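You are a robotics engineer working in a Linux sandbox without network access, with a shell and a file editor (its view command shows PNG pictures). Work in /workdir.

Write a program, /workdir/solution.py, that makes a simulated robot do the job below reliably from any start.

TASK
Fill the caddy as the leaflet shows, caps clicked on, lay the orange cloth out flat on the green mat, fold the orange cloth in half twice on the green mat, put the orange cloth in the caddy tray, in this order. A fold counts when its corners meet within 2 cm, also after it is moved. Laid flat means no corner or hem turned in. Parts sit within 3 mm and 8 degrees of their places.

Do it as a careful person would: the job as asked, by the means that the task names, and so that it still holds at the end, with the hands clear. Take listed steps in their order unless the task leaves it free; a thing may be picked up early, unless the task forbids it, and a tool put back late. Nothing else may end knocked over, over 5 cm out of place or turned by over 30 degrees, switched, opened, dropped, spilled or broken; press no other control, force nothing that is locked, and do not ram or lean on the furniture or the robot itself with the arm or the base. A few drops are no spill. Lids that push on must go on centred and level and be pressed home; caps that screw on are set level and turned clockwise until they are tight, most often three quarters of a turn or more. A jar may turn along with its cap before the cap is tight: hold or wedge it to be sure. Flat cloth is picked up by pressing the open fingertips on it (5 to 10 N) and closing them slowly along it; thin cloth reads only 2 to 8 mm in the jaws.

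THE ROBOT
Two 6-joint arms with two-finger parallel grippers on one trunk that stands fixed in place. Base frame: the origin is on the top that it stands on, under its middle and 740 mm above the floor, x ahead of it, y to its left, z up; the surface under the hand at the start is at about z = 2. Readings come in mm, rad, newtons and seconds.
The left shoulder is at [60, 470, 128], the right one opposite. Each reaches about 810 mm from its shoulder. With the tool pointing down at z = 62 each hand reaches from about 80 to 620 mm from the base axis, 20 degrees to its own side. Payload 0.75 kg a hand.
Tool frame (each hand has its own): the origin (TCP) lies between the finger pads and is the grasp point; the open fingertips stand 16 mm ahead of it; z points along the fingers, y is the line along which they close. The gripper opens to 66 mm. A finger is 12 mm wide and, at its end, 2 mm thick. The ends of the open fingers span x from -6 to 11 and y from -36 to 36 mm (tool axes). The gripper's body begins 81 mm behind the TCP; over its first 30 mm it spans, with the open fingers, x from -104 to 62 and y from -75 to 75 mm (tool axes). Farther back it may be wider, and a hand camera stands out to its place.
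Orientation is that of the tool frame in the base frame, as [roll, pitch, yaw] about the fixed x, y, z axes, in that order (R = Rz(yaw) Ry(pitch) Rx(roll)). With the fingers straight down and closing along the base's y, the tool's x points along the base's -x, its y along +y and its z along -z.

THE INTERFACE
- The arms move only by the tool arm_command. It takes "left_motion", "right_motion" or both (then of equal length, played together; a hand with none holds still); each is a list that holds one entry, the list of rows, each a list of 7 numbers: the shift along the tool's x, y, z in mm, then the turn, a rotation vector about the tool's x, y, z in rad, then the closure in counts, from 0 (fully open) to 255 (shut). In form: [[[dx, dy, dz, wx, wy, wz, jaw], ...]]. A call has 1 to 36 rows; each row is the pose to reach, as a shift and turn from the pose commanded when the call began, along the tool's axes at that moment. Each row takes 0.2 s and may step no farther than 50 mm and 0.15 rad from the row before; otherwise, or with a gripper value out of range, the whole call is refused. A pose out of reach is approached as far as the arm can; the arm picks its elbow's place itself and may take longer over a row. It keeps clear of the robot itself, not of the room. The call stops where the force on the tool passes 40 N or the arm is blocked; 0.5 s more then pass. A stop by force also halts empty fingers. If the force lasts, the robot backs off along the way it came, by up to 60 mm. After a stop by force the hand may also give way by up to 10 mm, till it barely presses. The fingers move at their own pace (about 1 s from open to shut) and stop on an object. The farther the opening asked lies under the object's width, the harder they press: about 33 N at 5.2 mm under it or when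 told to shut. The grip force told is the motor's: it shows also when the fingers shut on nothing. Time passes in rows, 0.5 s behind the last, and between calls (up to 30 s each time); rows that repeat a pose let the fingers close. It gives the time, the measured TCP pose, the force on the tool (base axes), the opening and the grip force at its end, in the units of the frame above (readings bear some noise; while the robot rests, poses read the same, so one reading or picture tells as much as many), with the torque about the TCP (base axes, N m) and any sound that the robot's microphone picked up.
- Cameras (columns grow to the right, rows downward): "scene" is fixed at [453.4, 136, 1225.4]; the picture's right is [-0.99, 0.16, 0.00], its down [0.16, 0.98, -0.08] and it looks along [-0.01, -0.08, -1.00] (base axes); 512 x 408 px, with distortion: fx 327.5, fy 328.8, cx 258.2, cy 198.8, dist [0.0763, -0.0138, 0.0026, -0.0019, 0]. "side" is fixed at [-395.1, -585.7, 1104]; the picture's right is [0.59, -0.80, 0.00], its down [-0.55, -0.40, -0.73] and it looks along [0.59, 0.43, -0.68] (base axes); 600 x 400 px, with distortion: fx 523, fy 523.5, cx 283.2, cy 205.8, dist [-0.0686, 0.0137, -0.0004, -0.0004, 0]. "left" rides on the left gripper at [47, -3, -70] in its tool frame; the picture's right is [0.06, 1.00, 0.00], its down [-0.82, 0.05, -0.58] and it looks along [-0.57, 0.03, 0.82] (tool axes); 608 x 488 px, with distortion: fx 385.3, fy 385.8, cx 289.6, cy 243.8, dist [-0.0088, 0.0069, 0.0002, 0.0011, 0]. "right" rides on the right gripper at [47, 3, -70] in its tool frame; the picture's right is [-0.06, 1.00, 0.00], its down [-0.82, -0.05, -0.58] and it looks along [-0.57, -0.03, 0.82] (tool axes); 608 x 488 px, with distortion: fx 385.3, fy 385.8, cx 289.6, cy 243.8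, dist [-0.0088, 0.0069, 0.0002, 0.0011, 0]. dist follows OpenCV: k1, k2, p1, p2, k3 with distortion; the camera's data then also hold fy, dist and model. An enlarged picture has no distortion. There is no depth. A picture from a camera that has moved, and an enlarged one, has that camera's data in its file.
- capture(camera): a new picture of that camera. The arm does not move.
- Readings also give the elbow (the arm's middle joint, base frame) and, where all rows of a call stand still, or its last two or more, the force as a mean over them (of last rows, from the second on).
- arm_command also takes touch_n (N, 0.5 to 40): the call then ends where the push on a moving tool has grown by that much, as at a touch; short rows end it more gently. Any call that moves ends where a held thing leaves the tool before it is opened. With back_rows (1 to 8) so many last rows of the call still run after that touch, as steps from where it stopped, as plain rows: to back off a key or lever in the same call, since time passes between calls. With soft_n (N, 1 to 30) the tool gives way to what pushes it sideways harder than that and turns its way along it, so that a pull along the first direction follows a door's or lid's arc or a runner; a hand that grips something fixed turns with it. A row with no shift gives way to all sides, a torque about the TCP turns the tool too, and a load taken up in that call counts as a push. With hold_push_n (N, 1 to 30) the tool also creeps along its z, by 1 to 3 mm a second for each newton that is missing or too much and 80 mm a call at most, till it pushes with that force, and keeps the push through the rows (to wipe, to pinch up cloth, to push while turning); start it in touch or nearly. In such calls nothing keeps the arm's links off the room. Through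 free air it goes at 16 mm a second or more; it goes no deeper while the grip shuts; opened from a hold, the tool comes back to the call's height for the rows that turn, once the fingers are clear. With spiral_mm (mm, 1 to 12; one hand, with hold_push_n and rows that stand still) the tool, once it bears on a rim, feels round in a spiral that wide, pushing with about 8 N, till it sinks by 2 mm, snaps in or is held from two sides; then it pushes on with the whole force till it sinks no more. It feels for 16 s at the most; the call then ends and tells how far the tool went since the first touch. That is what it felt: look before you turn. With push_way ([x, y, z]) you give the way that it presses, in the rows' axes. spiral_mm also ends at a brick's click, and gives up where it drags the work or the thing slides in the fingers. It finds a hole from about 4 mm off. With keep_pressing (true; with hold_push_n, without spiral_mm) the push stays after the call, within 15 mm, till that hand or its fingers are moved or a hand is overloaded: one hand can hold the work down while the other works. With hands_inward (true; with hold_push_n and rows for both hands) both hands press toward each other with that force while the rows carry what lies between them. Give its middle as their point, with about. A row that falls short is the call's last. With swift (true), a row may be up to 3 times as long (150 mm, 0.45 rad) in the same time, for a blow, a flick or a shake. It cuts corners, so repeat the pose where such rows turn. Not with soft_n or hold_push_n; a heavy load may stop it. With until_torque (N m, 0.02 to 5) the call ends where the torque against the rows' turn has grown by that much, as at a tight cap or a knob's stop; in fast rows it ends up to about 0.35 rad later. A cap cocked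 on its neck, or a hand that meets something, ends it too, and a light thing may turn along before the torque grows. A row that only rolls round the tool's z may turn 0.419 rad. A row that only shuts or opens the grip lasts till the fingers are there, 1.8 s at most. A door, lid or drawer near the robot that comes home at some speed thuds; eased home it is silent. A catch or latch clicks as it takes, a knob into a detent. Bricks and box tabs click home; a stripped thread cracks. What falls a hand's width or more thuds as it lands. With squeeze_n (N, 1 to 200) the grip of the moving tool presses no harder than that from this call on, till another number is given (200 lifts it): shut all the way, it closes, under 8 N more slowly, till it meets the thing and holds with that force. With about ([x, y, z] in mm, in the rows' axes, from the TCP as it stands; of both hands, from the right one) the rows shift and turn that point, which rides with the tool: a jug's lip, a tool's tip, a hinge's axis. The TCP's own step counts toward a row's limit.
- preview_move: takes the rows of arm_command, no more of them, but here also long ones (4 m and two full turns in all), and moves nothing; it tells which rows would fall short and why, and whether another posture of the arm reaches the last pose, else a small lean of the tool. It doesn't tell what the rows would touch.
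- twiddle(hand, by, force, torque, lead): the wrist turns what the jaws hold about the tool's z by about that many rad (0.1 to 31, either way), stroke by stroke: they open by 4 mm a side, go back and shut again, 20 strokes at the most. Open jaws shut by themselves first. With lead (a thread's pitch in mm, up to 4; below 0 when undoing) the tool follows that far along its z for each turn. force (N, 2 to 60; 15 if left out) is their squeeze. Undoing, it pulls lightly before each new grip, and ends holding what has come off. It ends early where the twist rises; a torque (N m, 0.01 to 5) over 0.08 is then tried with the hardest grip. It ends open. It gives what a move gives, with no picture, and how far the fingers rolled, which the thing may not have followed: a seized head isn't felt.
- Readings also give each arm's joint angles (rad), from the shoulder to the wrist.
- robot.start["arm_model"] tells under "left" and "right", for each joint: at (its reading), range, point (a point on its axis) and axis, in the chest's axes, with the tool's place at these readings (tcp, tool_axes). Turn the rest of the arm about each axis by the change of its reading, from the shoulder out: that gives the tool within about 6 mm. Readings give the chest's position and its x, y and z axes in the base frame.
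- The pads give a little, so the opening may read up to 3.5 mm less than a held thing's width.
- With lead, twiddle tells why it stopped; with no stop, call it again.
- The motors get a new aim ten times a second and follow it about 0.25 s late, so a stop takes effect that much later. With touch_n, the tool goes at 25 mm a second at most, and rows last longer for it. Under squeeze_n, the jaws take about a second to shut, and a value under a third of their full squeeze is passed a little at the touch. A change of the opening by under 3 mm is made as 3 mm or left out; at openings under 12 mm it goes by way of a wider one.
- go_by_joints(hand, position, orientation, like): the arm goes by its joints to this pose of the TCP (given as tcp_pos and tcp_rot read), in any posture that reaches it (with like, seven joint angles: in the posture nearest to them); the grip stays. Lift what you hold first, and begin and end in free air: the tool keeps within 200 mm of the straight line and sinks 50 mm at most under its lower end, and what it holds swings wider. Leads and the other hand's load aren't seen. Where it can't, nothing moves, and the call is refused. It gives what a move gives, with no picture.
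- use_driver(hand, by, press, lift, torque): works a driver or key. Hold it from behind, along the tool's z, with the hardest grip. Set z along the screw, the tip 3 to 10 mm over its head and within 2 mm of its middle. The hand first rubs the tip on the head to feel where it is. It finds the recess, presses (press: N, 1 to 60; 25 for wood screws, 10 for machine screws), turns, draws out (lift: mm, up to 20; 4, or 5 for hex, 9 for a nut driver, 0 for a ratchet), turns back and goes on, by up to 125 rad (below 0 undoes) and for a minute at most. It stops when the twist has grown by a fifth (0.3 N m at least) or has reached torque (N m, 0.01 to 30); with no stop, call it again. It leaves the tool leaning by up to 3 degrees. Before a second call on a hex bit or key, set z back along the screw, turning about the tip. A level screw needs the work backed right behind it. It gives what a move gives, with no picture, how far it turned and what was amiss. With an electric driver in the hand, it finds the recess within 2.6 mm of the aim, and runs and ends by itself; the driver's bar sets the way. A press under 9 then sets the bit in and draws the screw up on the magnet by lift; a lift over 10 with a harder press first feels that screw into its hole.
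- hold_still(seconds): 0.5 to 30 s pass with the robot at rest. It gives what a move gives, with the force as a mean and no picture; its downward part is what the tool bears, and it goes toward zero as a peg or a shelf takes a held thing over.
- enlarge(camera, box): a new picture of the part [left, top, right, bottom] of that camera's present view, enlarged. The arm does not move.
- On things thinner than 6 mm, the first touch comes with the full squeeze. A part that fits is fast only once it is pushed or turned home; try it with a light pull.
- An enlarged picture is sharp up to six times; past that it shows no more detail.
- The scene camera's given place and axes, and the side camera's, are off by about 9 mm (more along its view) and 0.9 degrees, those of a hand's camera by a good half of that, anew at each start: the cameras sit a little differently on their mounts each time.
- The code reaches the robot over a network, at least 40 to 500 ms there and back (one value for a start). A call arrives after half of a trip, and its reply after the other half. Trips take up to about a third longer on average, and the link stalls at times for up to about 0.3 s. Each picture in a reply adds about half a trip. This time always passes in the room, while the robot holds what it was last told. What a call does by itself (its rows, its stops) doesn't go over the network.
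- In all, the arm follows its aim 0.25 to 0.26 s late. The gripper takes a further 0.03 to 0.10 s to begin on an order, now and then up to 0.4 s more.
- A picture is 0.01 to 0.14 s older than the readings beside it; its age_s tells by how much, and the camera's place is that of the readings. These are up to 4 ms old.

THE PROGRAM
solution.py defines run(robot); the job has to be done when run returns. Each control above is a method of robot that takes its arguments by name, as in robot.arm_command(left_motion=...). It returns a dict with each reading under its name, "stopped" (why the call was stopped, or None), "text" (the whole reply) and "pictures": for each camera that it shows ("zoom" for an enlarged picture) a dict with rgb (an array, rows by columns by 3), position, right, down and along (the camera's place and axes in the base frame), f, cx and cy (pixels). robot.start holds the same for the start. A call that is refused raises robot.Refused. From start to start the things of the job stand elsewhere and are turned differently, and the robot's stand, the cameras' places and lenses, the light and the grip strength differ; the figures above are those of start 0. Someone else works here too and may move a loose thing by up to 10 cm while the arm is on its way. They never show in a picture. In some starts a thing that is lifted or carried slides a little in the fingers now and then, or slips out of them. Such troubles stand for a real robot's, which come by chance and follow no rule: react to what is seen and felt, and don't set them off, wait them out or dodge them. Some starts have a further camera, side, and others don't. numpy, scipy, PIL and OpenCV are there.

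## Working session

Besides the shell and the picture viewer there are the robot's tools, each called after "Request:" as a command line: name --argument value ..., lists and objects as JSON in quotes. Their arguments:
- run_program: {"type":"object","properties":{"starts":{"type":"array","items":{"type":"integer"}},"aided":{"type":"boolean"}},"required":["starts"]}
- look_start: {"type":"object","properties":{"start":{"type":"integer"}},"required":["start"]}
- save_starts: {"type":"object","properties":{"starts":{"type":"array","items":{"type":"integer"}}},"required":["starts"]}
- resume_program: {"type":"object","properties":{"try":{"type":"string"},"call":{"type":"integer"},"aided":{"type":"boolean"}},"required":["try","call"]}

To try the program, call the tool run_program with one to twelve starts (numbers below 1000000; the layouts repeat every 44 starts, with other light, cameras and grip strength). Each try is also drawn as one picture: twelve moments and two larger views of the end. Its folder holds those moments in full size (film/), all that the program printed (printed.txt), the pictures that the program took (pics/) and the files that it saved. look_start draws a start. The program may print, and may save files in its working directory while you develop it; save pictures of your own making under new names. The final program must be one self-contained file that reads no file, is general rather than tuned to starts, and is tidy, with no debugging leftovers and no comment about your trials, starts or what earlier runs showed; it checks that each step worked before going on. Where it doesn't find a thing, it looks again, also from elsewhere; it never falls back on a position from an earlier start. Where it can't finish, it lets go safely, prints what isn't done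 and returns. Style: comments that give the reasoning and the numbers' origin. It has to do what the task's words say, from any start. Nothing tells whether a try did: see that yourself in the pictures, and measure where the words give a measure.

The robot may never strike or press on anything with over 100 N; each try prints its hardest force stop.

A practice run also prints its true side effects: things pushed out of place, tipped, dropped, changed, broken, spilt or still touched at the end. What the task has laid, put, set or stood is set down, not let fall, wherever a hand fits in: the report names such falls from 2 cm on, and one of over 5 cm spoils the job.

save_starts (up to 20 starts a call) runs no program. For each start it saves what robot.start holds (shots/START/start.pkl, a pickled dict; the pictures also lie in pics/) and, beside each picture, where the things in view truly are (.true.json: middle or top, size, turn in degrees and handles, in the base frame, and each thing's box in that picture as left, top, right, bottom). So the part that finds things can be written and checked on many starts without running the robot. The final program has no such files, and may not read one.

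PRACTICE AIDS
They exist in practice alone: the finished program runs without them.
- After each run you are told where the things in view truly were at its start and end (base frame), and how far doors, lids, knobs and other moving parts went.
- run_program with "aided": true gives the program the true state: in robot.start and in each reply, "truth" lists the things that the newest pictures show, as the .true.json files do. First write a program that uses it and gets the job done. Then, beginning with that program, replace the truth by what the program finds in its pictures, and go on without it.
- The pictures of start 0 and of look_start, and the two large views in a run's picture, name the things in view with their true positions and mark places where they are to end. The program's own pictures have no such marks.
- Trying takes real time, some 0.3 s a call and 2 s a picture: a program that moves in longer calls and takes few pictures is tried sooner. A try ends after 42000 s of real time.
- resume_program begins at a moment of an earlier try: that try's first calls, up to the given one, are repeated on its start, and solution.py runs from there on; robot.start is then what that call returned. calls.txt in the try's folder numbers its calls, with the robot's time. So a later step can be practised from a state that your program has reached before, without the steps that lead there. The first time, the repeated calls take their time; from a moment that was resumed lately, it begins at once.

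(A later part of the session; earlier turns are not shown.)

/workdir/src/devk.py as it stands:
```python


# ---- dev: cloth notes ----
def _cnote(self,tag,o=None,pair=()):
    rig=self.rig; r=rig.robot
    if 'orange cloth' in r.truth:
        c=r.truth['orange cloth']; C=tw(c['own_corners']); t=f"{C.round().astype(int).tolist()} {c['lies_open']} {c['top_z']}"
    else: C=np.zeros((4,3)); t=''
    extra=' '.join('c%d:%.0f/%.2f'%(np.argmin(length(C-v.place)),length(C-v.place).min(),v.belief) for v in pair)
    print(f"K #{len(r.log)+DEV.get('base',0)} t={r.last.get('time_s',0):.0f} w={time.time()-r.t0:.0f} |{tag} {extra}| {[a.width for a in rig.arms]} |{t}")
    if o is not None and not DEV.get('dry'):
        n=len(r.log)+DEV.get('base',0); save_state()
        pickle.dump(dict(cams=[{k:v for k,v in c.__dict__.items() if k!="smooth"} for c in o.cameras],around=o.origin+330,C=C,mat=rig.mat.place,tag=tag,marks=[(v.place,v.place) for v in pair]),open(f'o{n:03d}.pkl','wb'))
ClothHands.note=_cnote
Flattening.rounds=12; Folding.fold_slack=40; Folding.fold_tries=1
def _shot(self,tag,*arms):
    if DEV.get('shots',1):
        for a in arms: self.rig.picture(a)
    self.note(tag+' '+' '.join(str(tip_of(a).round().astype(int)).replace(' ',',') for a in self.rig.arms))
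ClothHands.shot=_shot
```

```bash
cd /workdir; ls; wc -l src/*.py; cat mk.sh
```

```text
an1.py
base.py
cache_o.pkl
cal.pkl
cal2.pkl
cl.py
col.py
cz.py
dry.py
dry2.py
dry3.py
dry4.py
dry5.py
dry6.py
e1.py
e2.py
e3.py
ed.py
f_cloth_old.py
f_cloth_v2.py
f_cloth_v3.py
fit0.py
fit1.py
fit2.py
fit3.py
fit4.py
fit5.py
fit6.py
fl.py
g_fold_v2.py
kl.py
last.sh
lay.py
lay2.py
lay3.py
mk.sh
mont.py
off.py
pics
pl2.py
plan.py
pm.py
pq.py
pr2.py
prof.py
ps.py
ps2.py
pv.py
pw.py
reach.py
runs
shots
smoke.py
solution.py
src
st.py
start0
summ.py
t1.py
t10.py
t11.py
t12.py
t13.py
t14.py
t2.py
t20.py
t21.py
t22.py
t3.py
t30.py
t31.py
t32.py
t33.py
t4.py
t5.py
t6.py
t7.py
t8.py
t9.py
tilt.py
tips.py
v
x1.py
x10.py
x11.py
x12.py
x13.py
x14.py
x15.py
x16.py
x17.py
x18.py
x19.py
x2.py
x20.py
x21.py
x3.py
x30.py
x31.py
x32.py
x33.py
x34.py
x4.py
x5.py
x5lib.py
x6.py
x7.py
x8.py
x9.py
   305 src/a_core.py
   347 src/b_sight.py
   283 src/c_rig.py
   315 src/d_parts.py
    76 src/dev.py
    20 src/devc.py
    20 src/devk.py
   444 src/e_caddy.py
   609 src/f_cloth.py
   236 src/g_fold.py
  2655 total
#!/bin/bash
# usage: mk.sh xN.py  -> solution.py (dev build)
cat src/[a-z]_*.py src/dev.py src/devc.py src/devk.py "$@" > solution.py && python3 -c "import ast;ast.parse(open('solution.py').read())"
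```

```bash
cd /workdir; cat src/f_cloth.py
```

```text
# ---------------------------------------------------------------------------
# The cloth's outline on the table.
# ---------------------------------------------------------------------------

CLOTH_SIDE, CLOTH_TOP = 276.0, 3.0


def largest(mask):
    count, labels, stats, _ = cv2.connectedComponentsWithStats(mask.astype(np.uint8))
    return labels == 1 + np.argmax(stats[1:, cv2.CC_STAT_AREA]) if count > 1 else mask


def cloth_and_table(rgb):
    """Where a picture shows the cloth, and where it shows the bare mat, table or caddy."""
    smooth = cv2.GaussianBlur(rgb.astype(np.float32), (0, 0), 0.7)
    cloth = grown(orange(rgb), 1) & (smooth[..., 0] > 1.12 * smooth[..., 1])
    cloth = binary_fill_holes(cv2.morphologyEx(cloth.astype(np.uint8), cv2.MORPH_OPEN, np.ones((2, 2))))
    return cloth, grown(green(rgb) | blue(rgb), 2) & ~cloth & ~grown(robot_mask(rgb), 3)


class Vertex:
    """A point where the outline turns outward.

    A free corner of the cloth is sharp and square, with straight hems; where a fold or a crumple
    makes the vertex, it seldom is all three.  `belief` tells from 0 to 1 how much it looks free.
    """

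    def __init__(self, rim, place):
        nearest = np.argmin(length(rim - place))
        bend, middles, self.hems = min((self.sides(rim, nearest + k) for k in range(-8, 9, 2)), key=lambda s: s[0])
        steps = np.linalg.lstsq(self.hems.T * [1, -1], middles[1] - middles[0], rcond=None)[0]
        blunt = length(rim - middles[0] - steps[0] * self.hems[0]).min()
        skew = np.arcsin(np.clip(self.hems[0] @ self.hems[1], -1, 1))
        self.flaw = length([bend / 3, skew / 0.17, blunt / 3.5])
        self.place, self.belief = place, 1 / (1 + (self.flaw / 1.5) ** 4)
        self.outward = unit(place - rim[(nearest + np.arange(-40, 41)) % len(rim)].mean(0))

    def along_hem(self, side):
        """The way out along one hem: the one turned counter-clockwise from `outward` for side 1, the other for -1."""
        angle = max(side * wrap(bearing(-hem) - bearing(self.outward)) for hem in self.hems)
        return turn(Z * side * np.clip(angle, 0.5, 1.05)) @ self.outward

    @staticmethod
    def sides(rim, index):
        """Lines along the rim from 5 to 32 mm on either side, and how far the rim strays from them."""
        points = rim[(index + np.outer([1, -1], np.arange(5, 32))) % len(rim)]
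        middles, ways = points.mean(1), unit(points[:, 14:].mean(1) - points[:, :13].mean(1))
        return np.abs(np.cross(points - middles[:, None], ways[:, None])[..., 2]).max(1).sum(), middles, ways


class Outline:
    """The cloth's footprint, from pictures taken from several sides, in cells of 1 mm."""

    def __init__(self, cameras, around, half=330, z=CLOTH_TOP):
        self.cameras, self.origin = cameras, at_height(np.round(around) - half, z)
        size = (2 * half + 1,) * 2
        points = self.origin + np.stack([*np.indices(size), np.zeros(size)], -1)
        covered, bare = np.zeros((2, *size), bool)
        for camera in cameras:
            pixels = camera.project(points)
            for cells, mask in zip((covered, bare), cloth_and_table(camera.rgb)):
                cells |= sample(np.pad(mask, 1).astype(np.float32), pixels + 1) > 0.5
        # What stands high seems to lie farther off, so only what no picture shows bare is counted.
        self.mask = largest(covered & ~bare & (points[..., 0] < 620))
        self.area = self.mask.sum()
        self.found = self.area > 400
        if self.found:
            self.middle = points[self.mask].mean(0)
            self.inside = distance_transform_edt(self.mask) - distance_transform_edt(~self.mask)
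            contour = max(cv2.findContours(self.mask.astype(np.uint8), cv2.RETR_EXTERNAL, cv2.CHAIN_APPROX_NONE)[0], key=len)
            # So much of the rim has no bare table beside it: a finger or the picture's border cuts it.
            self.cut = self.world(contour[~grown(bare, 4)[contour[:, 0, 1], contour[:, 0, 0]]])
            rim = gaussian_filter1d(self.world(contour), 1.0, axis=0, mode="wrap")
            run = np.r_[0, np.cumsum(length(np.diff(rim, axis=0)))]
            self.rim = np.stack([np.interp(np.arange(run[-1]), run, rim[:, k]) for k in range(3)], -1)
            self.hull = self.world(cv2.approxPolyDP(cv2.convexHull(contour), 5.0, True))

    def world(self, contour):
        return self.origin + np.c_[contour[:, 0, ::-1], np.zeros(len(contour))]

    def vertices(self):
        return [Vertex(self.rim, place) for place in self.hull]

    def depth(self, points):
        """How far these points lie inside the footprint."""
        return sample(self.inside, (np.asarray(points) - self.origin)[..., 1::-1])

    def box(self, along):
        """The smallest rectangle around the footprint: its axes, the first one nearest to `along`, and its size."""
        angle = np.radians(cv2.minAreaRect(self.rim[:, :2].astype(np.float32))[2])
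        axes = turn(Z * (bearing(along) + wrap(4 * (angle - bearing(along))) / 4))
        return axes, np.ptp(self.rim @ axes[:, :2], axis=0)

    def corners(self, along):
        """The outermost points, seen along that way: far left, far right, near right, near left."""
        axes = self.box(along)[0]
        return np.array([self.farthest(axes @ way) for way in ([1, 1, 0], [1, -1, 0], [-1, -1, 0], [-1, 1, 0])])

    def farthest(self, way):
        return self.rim[np.argmax(self.rim @ way)]

    def edge(self, point, inward, within=30):
        """Where a line that comes in this way meets the cloth, near this point."""
        line = point + np.arange(-within, within, 0.5)[:, None] * inward
        inside = self.depth(line) > 0 if self.found else [True]
        if inside[0] or not np.any(inside):
            raise Setback("the cloth is not where it was")
        return line[np.argmax(inside)]

    def pinch_near(self, vertex, along, width, inset):
        """The spot nearest to a vertex where both fingertips, `width` apart, stand so far inside."""
        offsets = np.stack([*np.indices((61, 61)) * 2.0 - 60, np.zeros((61, 61))], -1).reshape(-1, 3)
        feet = np.array([a * width / 2 * along + b * 5 * np.cross(Z, along) for a in (-1, 1) for b in (-1, 1)])
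        shortfall = np.maximum(0, inset - self.depth(vertex + offsets[:, None] + feet)).mean(1)
        return vertex + offsets[np.argmin(length(offsets) + 8 * shortfall)]


# ---------------------------------------------------------------------------
# Hands on the cloth.  A spot is where a hand's fingertips are, with the tool's axes.
# ---------------------------------------------------------------------------

PINCH_WIDTH = 36.0
DRAG_LAG = 6.0  # how far a pressed hand trails its command
HELD = 0.7  # the jaws read 2 mm or more on cloth, and 0 on nothing
HAND = np.vstack([HAND_BODY, finger_points(PINCH_WIDTH)])


def tip_of(arm):
    return arm.pose[0] + arm.pose[1] @ TIP


def holds(arm):
    return arm.jaw == SHUT and arm.width > HELD


def drawn_back(spot, distance):
    return tip_pose(spot[0] - distance * spot[1][:, 2], spot[1])


def apart(*poses):
    """Whether the two hands have room beside each other in these poses."""
    left, right = (place + HAND @ axes.T for place, axes in poses)
    return length(poses[0][0] - poses[1][0]) > 330 or cKDTree(left).query(right)[0].min() > 18


class ClothHands:
    def __init__(self, rig):
        self.rig, self.mat = rig, rig.mat

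    def note(self, *a):
        pass

    def gap(self, pose):
        """The room between a hand and the furniture, the caddy, and the parts that stand in its wells."""
        points = pose[0] + HAND @ pose[1].T
        own = self.rig.caddy.own(points)
        boxes = ((np.r_[-CADDY_HALF, 0], np.r_[CADDY_HALF, CADDY_TOP]), ((86, -82, 0), (106, 0, 84)), ((76, -6, 0), (116, 34, 51)),
                 ((80, 52, 0), (112, 84, 99)))
        return min(room_gap(self.mat, points), *(box_gap(own, *box).min() for box in boxes))

    def hand_at(self, arm, tip, yaw, grounded=False, planning=False):
        """The pose with the fingertips at `tip`, leaning as little as reach and room ask; None if there is none.

        On the table the hand leans only about the line of its fingertips, so that both touch.
        Plans leave some reach in hand for what a closer look may change.
        """
        own = arm.heading(tip)
        for elbow, lean in itertools.product((0.72, 0.55)[:2 - planning], np.arange(0, 0.61 if grounded else 1.01, 0.05)):
            axes = tool_axes(yaw, lean * np.sign(np.cos(yaw - own))) if grounded else tool_axes(own, lean, own - yaw)
            if arm.reaches(tip_pose(tip, axes), elbow) and self.gap(tip_pose(tip, axes)) > (8 if elbow > 0.7 else 3):
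                return tip_pose(tip, axes)
        return None

    def eased(self, arm, tip, axes):
        """The pose with the fingertips at `tip`, leant away from the shoulder where the reach asks for it."""
        poses = [tip_pose(tip, turn(np.cross(level(arm.heading(tip)), Z) * lean) @ axes) for lean in np.arange(0, 0.71, 0.05)]
        return next((pose for pose in poses if arm.reaches(pose, 0.7)), poses[-1])

    def facing(self, arm, tip, axes):
        """A pose 100 mm from the spot, with that in the camera's view."""
        poses = [drawn_back((tip, turn(np.cross(level(arm.heading(tip)), Z) * lean) @ axes), 100) for lean in np.arange(0, 0.71, 0.05)]
        return next((pose for pose in poses if arm.reaches(pose, 0.7)), poses[-1])

    def look(self, around, distance=470, whole=True):
        """The cloth's outline, seen from above by the hands that are free.

        They turn and look again while fingers hide a part of it, or of its part around that place.
        """
        rig, cameras = self.rig, []
        arms = [arm for arm in rig.arms if not holds(arm)]
        for spin in (0, 0.7, -0.7):
            views = {}
            for arm in arms:
                poses = (rig.view_of(arm, around, 0, lean, spin, distance, 0.15) for lean in np.arange(0.0, 0.9, 0.1))
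                views[arm] = next((pose for pose in poses if arm.reaches(pose, 0.6)), rig.home(arm))
            rig.swing(views, jaws={arm: 0 for arm in arms})
            cameras += [rig.look(arm) for arm in arms]
            outline = Outline(cameras, around)
            if not outline.found or (whole | (length(outline.cut - around) < 90)).sum() < 8:
                break
        return outline

    def find(self, around):
        """Looks for the cloth there, and then all over the table."""
        for place in [around] + [self.mat.world([x, y, 0]) for x, y in ((0, -330), (0, 0), (-120, -200), (-50, 250))]:
            outline = self.look(place)
            if outline.found and length(outline.middle - place) > 120:
                outline = self.look(outline.middle)
            if outline.area > 6000:
                return outline
        raise Trouble("the cloth was not found")

    def hover(self, poses):
        """Brings these hands to their poses, and any other empty one out of their way."""
        rig = self.rig
        if len(poses) == 1:
            rig.swing({arm: poses.get(arm) or rig.home(arm) for arm in rig.arms if not holds(arm)})
            return
        # The hands turn while they are well apart, and then come in straight.
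        wide = {}
        for arm, (place, axes) in poses.items():
            options = [(place + share * unit(rig.home(arm)[0] - place), axes) for share in (90, 60, 30)]
            wide[arm] = next((pose for pose in options if arm.reaches(pose) and self.gap(pose) > 7), poses[arm])
        rig.swing({arm: rig.home(arm) for arm in rig.arms})
        rig.swing(wide)
        rig.move({arm: [pose] for arm, pose in poses.items()})

    def pressing(self, arms, force):
        """Options for a call that presses straight down.  Two hands can only press along their fingers."""
        return dict(hold_push_n=force, **({"push_way": (arms[0].aim[1].T @ -Z).tolist()} if len(arms) == 1 else {}))

    def touch(self, spots, width, force):
        """Sets the fingertips on the cloth, so far apart."""
        rig, arms = self.rig, list(spots)
        rig.move({arm: [tip_pose(tip + 30 * Z, axes)] for arm, (tip, axes) in spots.items()},
                 jaws={arm: jaw_for(width) for arm in arms})
        rig.settle(arms, 1.5, 2)
        rig.move({arm: [tip_pose(tip + 4 * Z, axes)] for arm, (tip, axes) in spots.items()}, speed=60, free=False)
        rig.stay({arm: arm.jaw for arm in arms}, rows=3, **self.pressing(arms, force))

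    def slide(self, orders, force, lag=DRAG_LAG):
        """Each hand shifts along the table in step with its slowly working fingers; orders are (shift, jaw)."""
        rows = {}
        for arm, (shift, jaw) in orders.items():
            before, arm.jaw = jaw_for(arm.width), jaw
            shares = (jaw_steps(arm, 6) - before) / (jaw - before) if abs(jaw - before) > 20 else np.linspace(0, 1, 7)[1:]
            ahead = lag * shift / max(length(shift), 1)
            rows[arm] = [tuple((place + ahead + share * shift, axes) for place, axes in (arm.reading, arm.aim)) for share in shares]
        self.rig.send(rows, gradually=True, **(self.pressing(list(orders), force) if force else {}))
        for arm in orders:
            arm.goal, arm.target = arm.q, None

    def pinch(self, spots, width):
        """Gathers a ridge between the pressed fingertips; returns the hands that missed."""
        self.touch(spots, width, 7)
        self.slide({arm: (0 * Z, SHUT) for arm in spots}, 7)
        self.note("pinch")
        return [arm for arm in spots if arm.width < HELD]

    def lift(self, arms, height):
        for arm in arms:
            arm.target = None
        self.rig.move({arm: [self.eased(arm, tip_of(arm) + height * Z, arm.pose[1])] for arm in arms}, speed=120, free=False)
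        for arm in arms:
            self.rig.fix_aim(arm)

    def let_go(self):
        """Lays down what the hands still hold of the cloth, and takes them away."""
        rig = self.rig
        high = [arm for arm in rig.arms if holds(arm) and tip_of(arm)[2] > 40]
        rig.go_home([arm for arm in rig.arms if not holds(arm)])
        paths = {}
        for arm in high:
            # It comes down aslant, toward the mat's farther end, so that the cloth doesn't pile up.
            own, side = self.mat.own(tip_of(arm)), np.sign(arm.shoulder[1])
            place = self.mat.world([-150 if own[0] > -30 else 70, side * np.clip(side * own[1], 100, 170), 0])
            paths[arm], arm.target = [self.eased(arm, at_height(place, 14), arm.pose[1])], None
        if paths:
            rig.move(paths, speed=120, free=False)
        rig.stay({arm: jaw_for(max(arm.width, 30)) for arm in rig.arms}, rows=2)
        rig.go_home(rig.arms)


# ---------------------------------------------------------------------------
# Laying the cloth out flat.
#
# A cloth that hangs from one corner has the opposite one lowest, and one that hangs from both has
# the other two lowest.  So the right hand trails the heap out by a corner, the left takes the far
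< truncated lines 291-368 >
...         self.slide({p.arm: (-PINCH_WIDTH / 2 * p.out, SHUT) for p in pinches}, 6)
            self.note("shut")
            pinches, cameras = [p for p in pinches if not holds(p.arm)], []
            if not pinches:
                return
            self.lift([p.arm for p in pinches], 35)
            rig.move({p.arm: [needed(p.open_pose(110, False))] for p in pinches}, jaws={p.arm: 0 for p in pinches})
        raise Setback("the pinch missed the cloth")

    def check_hold(self, pinches):
        if not all(holds(p.arm) for p in pinches):
            raise Setback("the cloth slipped out")

    def release(self, pinches):
        """Lets go just above the table: a tip that is turned under would be pressed into a lasting crease.

        The inner finger stays, and the outer one brushes the ridge outward.
        """
        self.rig.move({p.arm: [needed(p.pose(5))] for p in pinches}, speed=50, free=False)
        self.slide({p.arm: (22 * p.out, jaw_for(44)) for p in pinches}, 0, 2)
        self.note("open")
        self.lift([p.arm for p in pinches], 120)

    def trail_path(self, pinch):
        """Up to where the cloth hangs free, and down to the right at a flat angle; the vertex is turned to lead."""
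        angle = wrap(bearing(-Y) - bearing(pinch.vertex.outward))
        stages = [(pinch.anchor, 40, 0), (0.6 * pinch.anchor + 0.4 * TRAIL_START, 230, 0.3), (TRAIL_START - 60 * Y, 372, 1), (TRAIL_START, 372, 1),
                  (TRAIL_START - 130 * Y, 300, 1), (TRAIL_END + 50 * Y, 30, 1), (TRAIL_END, 24, 1)]
        return [needed(pinch.moved(place, angle * share).pose(height)) for place, height, share in stages], pinch.moved(TRAIL_END, angle)

    def take_first(self, outline, toward):
        """The right hand pinches up the vertex that is most like a free corner and sticks out that way."""
        def worth(vertex):
            offset = vertex.place - outline.middle
            return vertex.belief + (length(offset) + offset @ toward) / 200 - sum(length(vertex.place - place) < 25 for place in self.tried)

        for vertex, side in itertools.product(sorted(outline.vertices(), key=worth, reverse=True), (1, -1)):
            try:
                pinch = needed(self.plan_pinch(self.rig.right, outline, vertex, vertex.along_hem(side),
                                               wrap(bearing(-Y) - bearing(vertex.outward))))
                self.trail_path(pinch)
            except Setback:
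                continue
            self.note("trail", outline, [vertex])
            self.take(outline, [pinch])
            return pinch
        raise Trouble("the cloth lies out of reach")

    def vertex_toward(self, place, way):
        """The free hand looks at that place; returns the outline, and its outermost vertex that way."""
        outline = self.look(place, 340, False)
        if not outline.found:
            raise Setback("the cloth is not where it was")
        return outline, Vertex(outline.rim, outline.farthest(way))

    def take_opposite(self, outline):
        """The right hand trails the cloth out and keeps hold; the left one pinches up the corner that came last."""
        rig, toward = self.rig, -Y * (outline.area < 0.3 * CLOTH_SIDE ** 2)
        for _ in range(3):
            path, held = self.trail_path(self.take_first(outline, toward))
            rig.move({held.arm: path[:4]}, speed=170, turning=0.9, rest=2, free=False)
            rig.move({held.arm: path[4:]}, speed=170, free=False)
            self.check_hold([held])
            outline, vertex = self.vertex_toward(TRAIL_END + 330 * Y, Y)
            self.note("far %.1f/%.0f" % (vertex.flaw, length(vertex.place - held.anchor)), outline, [vertex])
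            # From a pinch at one corner to the opposite one it is 350 mm.  If it is much less, the
            # fingers have more layers than one; then the cloth is drawn straight and taken by its far end.
            if vertex.flaw < 2.3 and length(vertex.place - held.anchor) > 318:
                pinch = needed(self.plan_pinch(rig.left, outline, vertex, vertex.along_hem(-1), np.pi / 4))
                self.take(outline, [pinch])
                return pinch, held
            held = held.moved(held.anchor - 55 * Y)
            rig.move({held.arm: [needed(held.pose(20))]}, speed=100, free=False)
            self.release([held])
            outline, toward, self.tried = self.find(TRAIL_END + 130 * Y), 0.5 * Y, []
        raise Setback("the cloth does not hang out straight")

    def take_apex(self, held, other):
        """The right hand lets its end of the triangle go, and pinches up the apex, where the top layer is the longer one."""
        rig = self.rig
        self.release([other])
        outline, vertex = self.vertex_toward((held.anchor + other.anchor) / 2 - 195 * self.along, -self.along)
        self.note("apex %.1f" % vertex.flaw, outline, [vertex])
        line = unit(held.anchor - vertex.place)
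        pinch = needed(self.plan_pinch(rig.right, outline, vertex, vertex.along_hem(1), wrap(bearing(self.left_way) - bearing(line))))
        # The left hand leans out of the way if it has to.
        poses = (tip_pose(tip_of(rig.left), turn(np.cross(Z, line) * lean) @ rig.left.pose[1]) for lean in (0, 0.25, 0.5))
        rig.move({rig.left: [needed(next((pose for pose in poses if rig.left.reaches(pose) and self.gap(pose) > 3 and all(
            apart(pose, other) for other in (pinch.pose(0, True), pinch.open_pose(110, False)))), None))]}, free=False)
        self.take(outline, [pinch])
        return held, pinch

    def lay_paths(self, pinches, lead, span, scale=1.0):
        """Both hands' paths up to where the cloth hangs, out to `span`, and down to where it lies.

        The hands go the way `lead`, and the cloth follows them; `scale` is for a shorter one.
        """
        line, middle = pinches[0].anchor - pinches[1].anchor, (pinches[0].anchor + pinches[1].anchor) / 2
        angle = wrap(bearing(self.left_way) - bearing(line))
        left, right = (turn(Z * angle) @ p.beyond for p in pinches)
        # The hands use all the room between the easel and the robot.  The left one keeps to its
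        # place beside the caddy, however far the right one goes out.
        start = self.spot - 200 * lead + (CLOTH_SIDE / 2 - left @ self.left_way) * self.left_way
        end = start + (scale * 372 - max(0, (left + right) @ lead / 2)) * lead

        def held(left, share, distance):
            places = left, left - distance * turn(Z * angle * share) @ unit(line)
            return [p.moved(place, angle * share) for p, place in zip(pinches, places)]

        stages, first = [], max(NARROWEST, length(line))
        for share in np.linspace(0, 1, 5):
            place = middle + (start - first / 2 * self.left_way - middle) * share + first / 2 * turn(Z * angle * share) @ unit(line)
            stages.append((held(place, share, first), min(305, 45 + 400 * share)))
        # The hem touches down with the hands at about 250 mm.  A flat descent there keeps it from turning under.
        stages += [(held(place, 1, span), height) for place, height in
                   ((start, 305), (start + 30 * scale * lead, 268 * scale), (start + 140 * scale * lead, 195 * scale), (end - 45 * lead, 30), (end, 24))]
        poses = [[needed(p.pose(height)) for p in pair] for pair, height in stages]
        if pinches[0].planned_only:
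            needed(all(apart(*pair) for pair in poses) and all(p.open_pose() for p in stages[-1][0]))
        return dict(zip(self.rig.arms, map(list, zip(*poses)))), stages[-1][0]

    def lay(self, pinches, lead, scale=1.0):
        """Hangs the cloth taut between the hands and lays it down.  Returns the pinches, still held just above the table."""
        rig = self.rig
        asked = max(NARROWEST, length(pinches[0].anchor - pinches[1].anchor))
        paths = self.lay_paths(pinches, lead, asked, scale)[0]
        rig.move({arm: path[:5] for arm, path in paths.items()}, speed=160, turning=0.8, rest=1, free=False)
        # The right hand steps outward until the hands no longer get apart: then the cloth is taut.
        span = first = length(tip_of(rig.left) - tip_of(rig.right))
        while asked < 340:
            asked += 15
            rig.move({rig.right: [self.lay_paths(pinches, lead, asked, scale)[0][rig.right][5]]}, free=False)
            before, span = span, length(tip_of(rig.left) - tip_of(rig.right))
            if span - before < 8:
                break
        self.note("taut %.0f from %.0f asked %.0f F%.0f" % (span, first, asked, rig.right.force[1] - rig.left.force[1]))
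        self.check_hold(pinches)
        paths, ends = self.lay_paths(pinches, lead, span + 2, scale)
        rig.move({arm: path[6:] for arm, path in paths.items()}, speed=140, free=False)
        self.note("laid")
        self.check_hold(pinches)
        self.tried = []
        return ends

    def open_up(self, outline):
        """Lays the cloth out, however it lies."""
        opposite = self.take_opposite(outline)
        neighbours = self.take_apex(*self.lay(opposite, self.along, 0.75))
        self.release(self.lay(neighbours, -self.along))

    def lay_again(self, outline):
        """Lays an open cloth anew from two clean neighbouring corners; False if the hands find no such pair."""
        offers = []
        for pair in itertools.permutations(outline.vertices(), 2):
            line = pair[0].place - pair[1].place
            angle, aside = wrap(bearing(self.left_way) - bearing(line)), np.cross(Z, unit(line))
            aside *= np.sign((pair[0].place - outline.middle) @ aside)
            # No cloth lies beyond the line between neighbours.
            if (240 < length(line) < 290 and abs(angle) < 1.2 and max(v.flaw for v in pair) < 1.9
                    and ((outline.rim - pair[0].place) @ aside).max() < 15
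                    and not any(length(v.place - place) < 25 for v in pair for place in self.tried)):
                offers.append((pair[0].flaw + pair[1].flaw + abs(angle), pair, unit(line), angle, aside))
        for _, pair, line, angle, aside in sorted(offers, key=lambda offer: offer[0]):
            pinches = [self.plan_pinch(arm, outline, vertex, out, angle) for arm, vertex, out in zip(self.rig.arms, pair, (line, -line))]
            # The same face stays up.
            lead = self.along * np.sign(turn(Z * angle) @ aside @ self.along)
            try:
                needed(all(pinches) and all(apart(*poses) for poses in itertools.product(
                    *((p.open_pose(), p.pose(0, True), p.open_pose(110, False)) for p in pinches))))
                self.lay_paths(pinches, lead, length(pinches[0].anchor - pinches[1].anchor))
            except Setback:
                continue
            self.note("pair 0", outline, pair)
            self.take(outline, pinches)
            self.release(self.lay(pinches, lead))
            return True
        return False

    def stroke(self, outline, sign, least):
        """Presses on both far corners (sign 1) or both near ones, and draws them to their places, or beyond.

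        That straightens their hem and the sides, and unrolls what is turned under at the other end.
        """
        rig, out = self.rig, sign * self.along
        corners = outline.corners(X)[[0, 1] if sign > 0 else [3, 2]]
        shifts = self.spot + CLOTH_SIDE / 2 * out + (CLOTH_SIDE / 2 + 4) * np.outer([1, -1], self.left_way) - corners
        shifts += out * max(0, least - (shifts @ out).mean())
        # Cloth can only be drawn: what the hands have in common sideways must not outweigh the pull.
        common, pull = shifts.mean(0) @ self.left_way, (shifts @ out).mean()
        shifts -= (common - np.clip(common, -pull / 2, pull / 2)) * self.left_way
        spots = {}
        for arm, corner, shift in zip(rig.arms, corners, shifts):
            options = []
            for spin in np.arange(-2.8, 2.81, 0.4):
                yaw = arm.heading(corner) + spin
                tip = outline.pinch_near(corner, level(yaw + np.pi / 2), 14, 8)
                poses = [self.hand_at(arm, tip + step, yaw, True) for step in (0 * Z, 1.2 * shift, 70 * Z)]
                if all(poses) and self.gap(tip_pose(tip, poses[1][1])) > 5:
                    options.append((max(pose[1][2, 2] for pose in poses) + 0.02 * abs(spin), tip, poses[1][1]))
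            spots[arm] = min(needed(options), key=lambda option: option[0])[1:]
        self.hover({arm: self.eased(arm, tip + 80 * Z, axes) for arm, (tip, axes) in spots.items()})
        self.touch(spots, 14, 4)
        self.slide({arm: (shift, arm.jaw) for arm, shift in zip(rig.arms, shifts)}, 4)
        self.note("stroked %s" % shifts[:, :2].round().tolist())
        self.lift(rig.arms, 110)

    def is_flat(self, outline, shortest):
        """Four clean corners in their places on the mat, with the whole cloth between them and no side under `shortest`."""
        corners = outline.corners(X)
        sides = length(corners - np.roll(corners, 1, 0))
        flaws = [Vertex(outline.rim, corner).flaw for corner in corners]
        off = np.abs(self.mat.own(corners) - self.mat.own(self.spot))[:, :2] - CLOTH_SIDE / 2
        self.note("square %.3f sides %s flaws %s off %.0f hidden %d" % (outline.area / CLOTH_SIDE ** 2, sides.round(), np.round(flaws, 1), np.abs(off).max(), len(outline.cut)))
        return (outline.area > 0.96 * CLOTH_SIDE ** 2 and sides.min() > shortest and max(flaws) < 1.9
                and np.abs(off).max() < 22 and np.all(np.abs(self.mat.own(corners)[:, :2]) < MAT_HALF))

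    def flatten(self, around):
        """Returns the outline of the cloth, flat on the mat."""
        strokes = lays = sign = 0
        for _ in range(self.rounds):
            outline = self.find(around)
            around = outline.middle
            # A low wrinkle that three strokes have left in a hem is put up with.
            if self.is_flat(outline, CLOTH_SIDE - (9 if strokes < 3 else 16)):
                return outline
            try:
                if outline.area > 0.87 * CLOTH_SIDE ** 2 and length(around - self.spot) < 75 and strokes < 4:
                    # The ends take turns, and the first is the one that has farther to go.
                    sign = -sign if strokes else np.sign((self.spot - around) @ self.along)
                    others = outline.corners(X)[[2, 3] if sign > 0 else [0, 1]]
                    strokes += 1
                    self.note("smooth", outline)
                    self.stroke(outline, sign, 36 if max(Vertex(outline.rim, c).flaw for c in others) > 1.9 else 8)
                    continue
                strokes, lays, around = 0, lays + 1, self.spot
                if lays > 2 or not self.lay_again(outline):
                    lays = 0
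                    self.open_up(outline)
            except Setback as setback:
                self.note("setback %s" % setback)
                self.let_go()
        raise Trouble("the cloth could not be laid flat")
```

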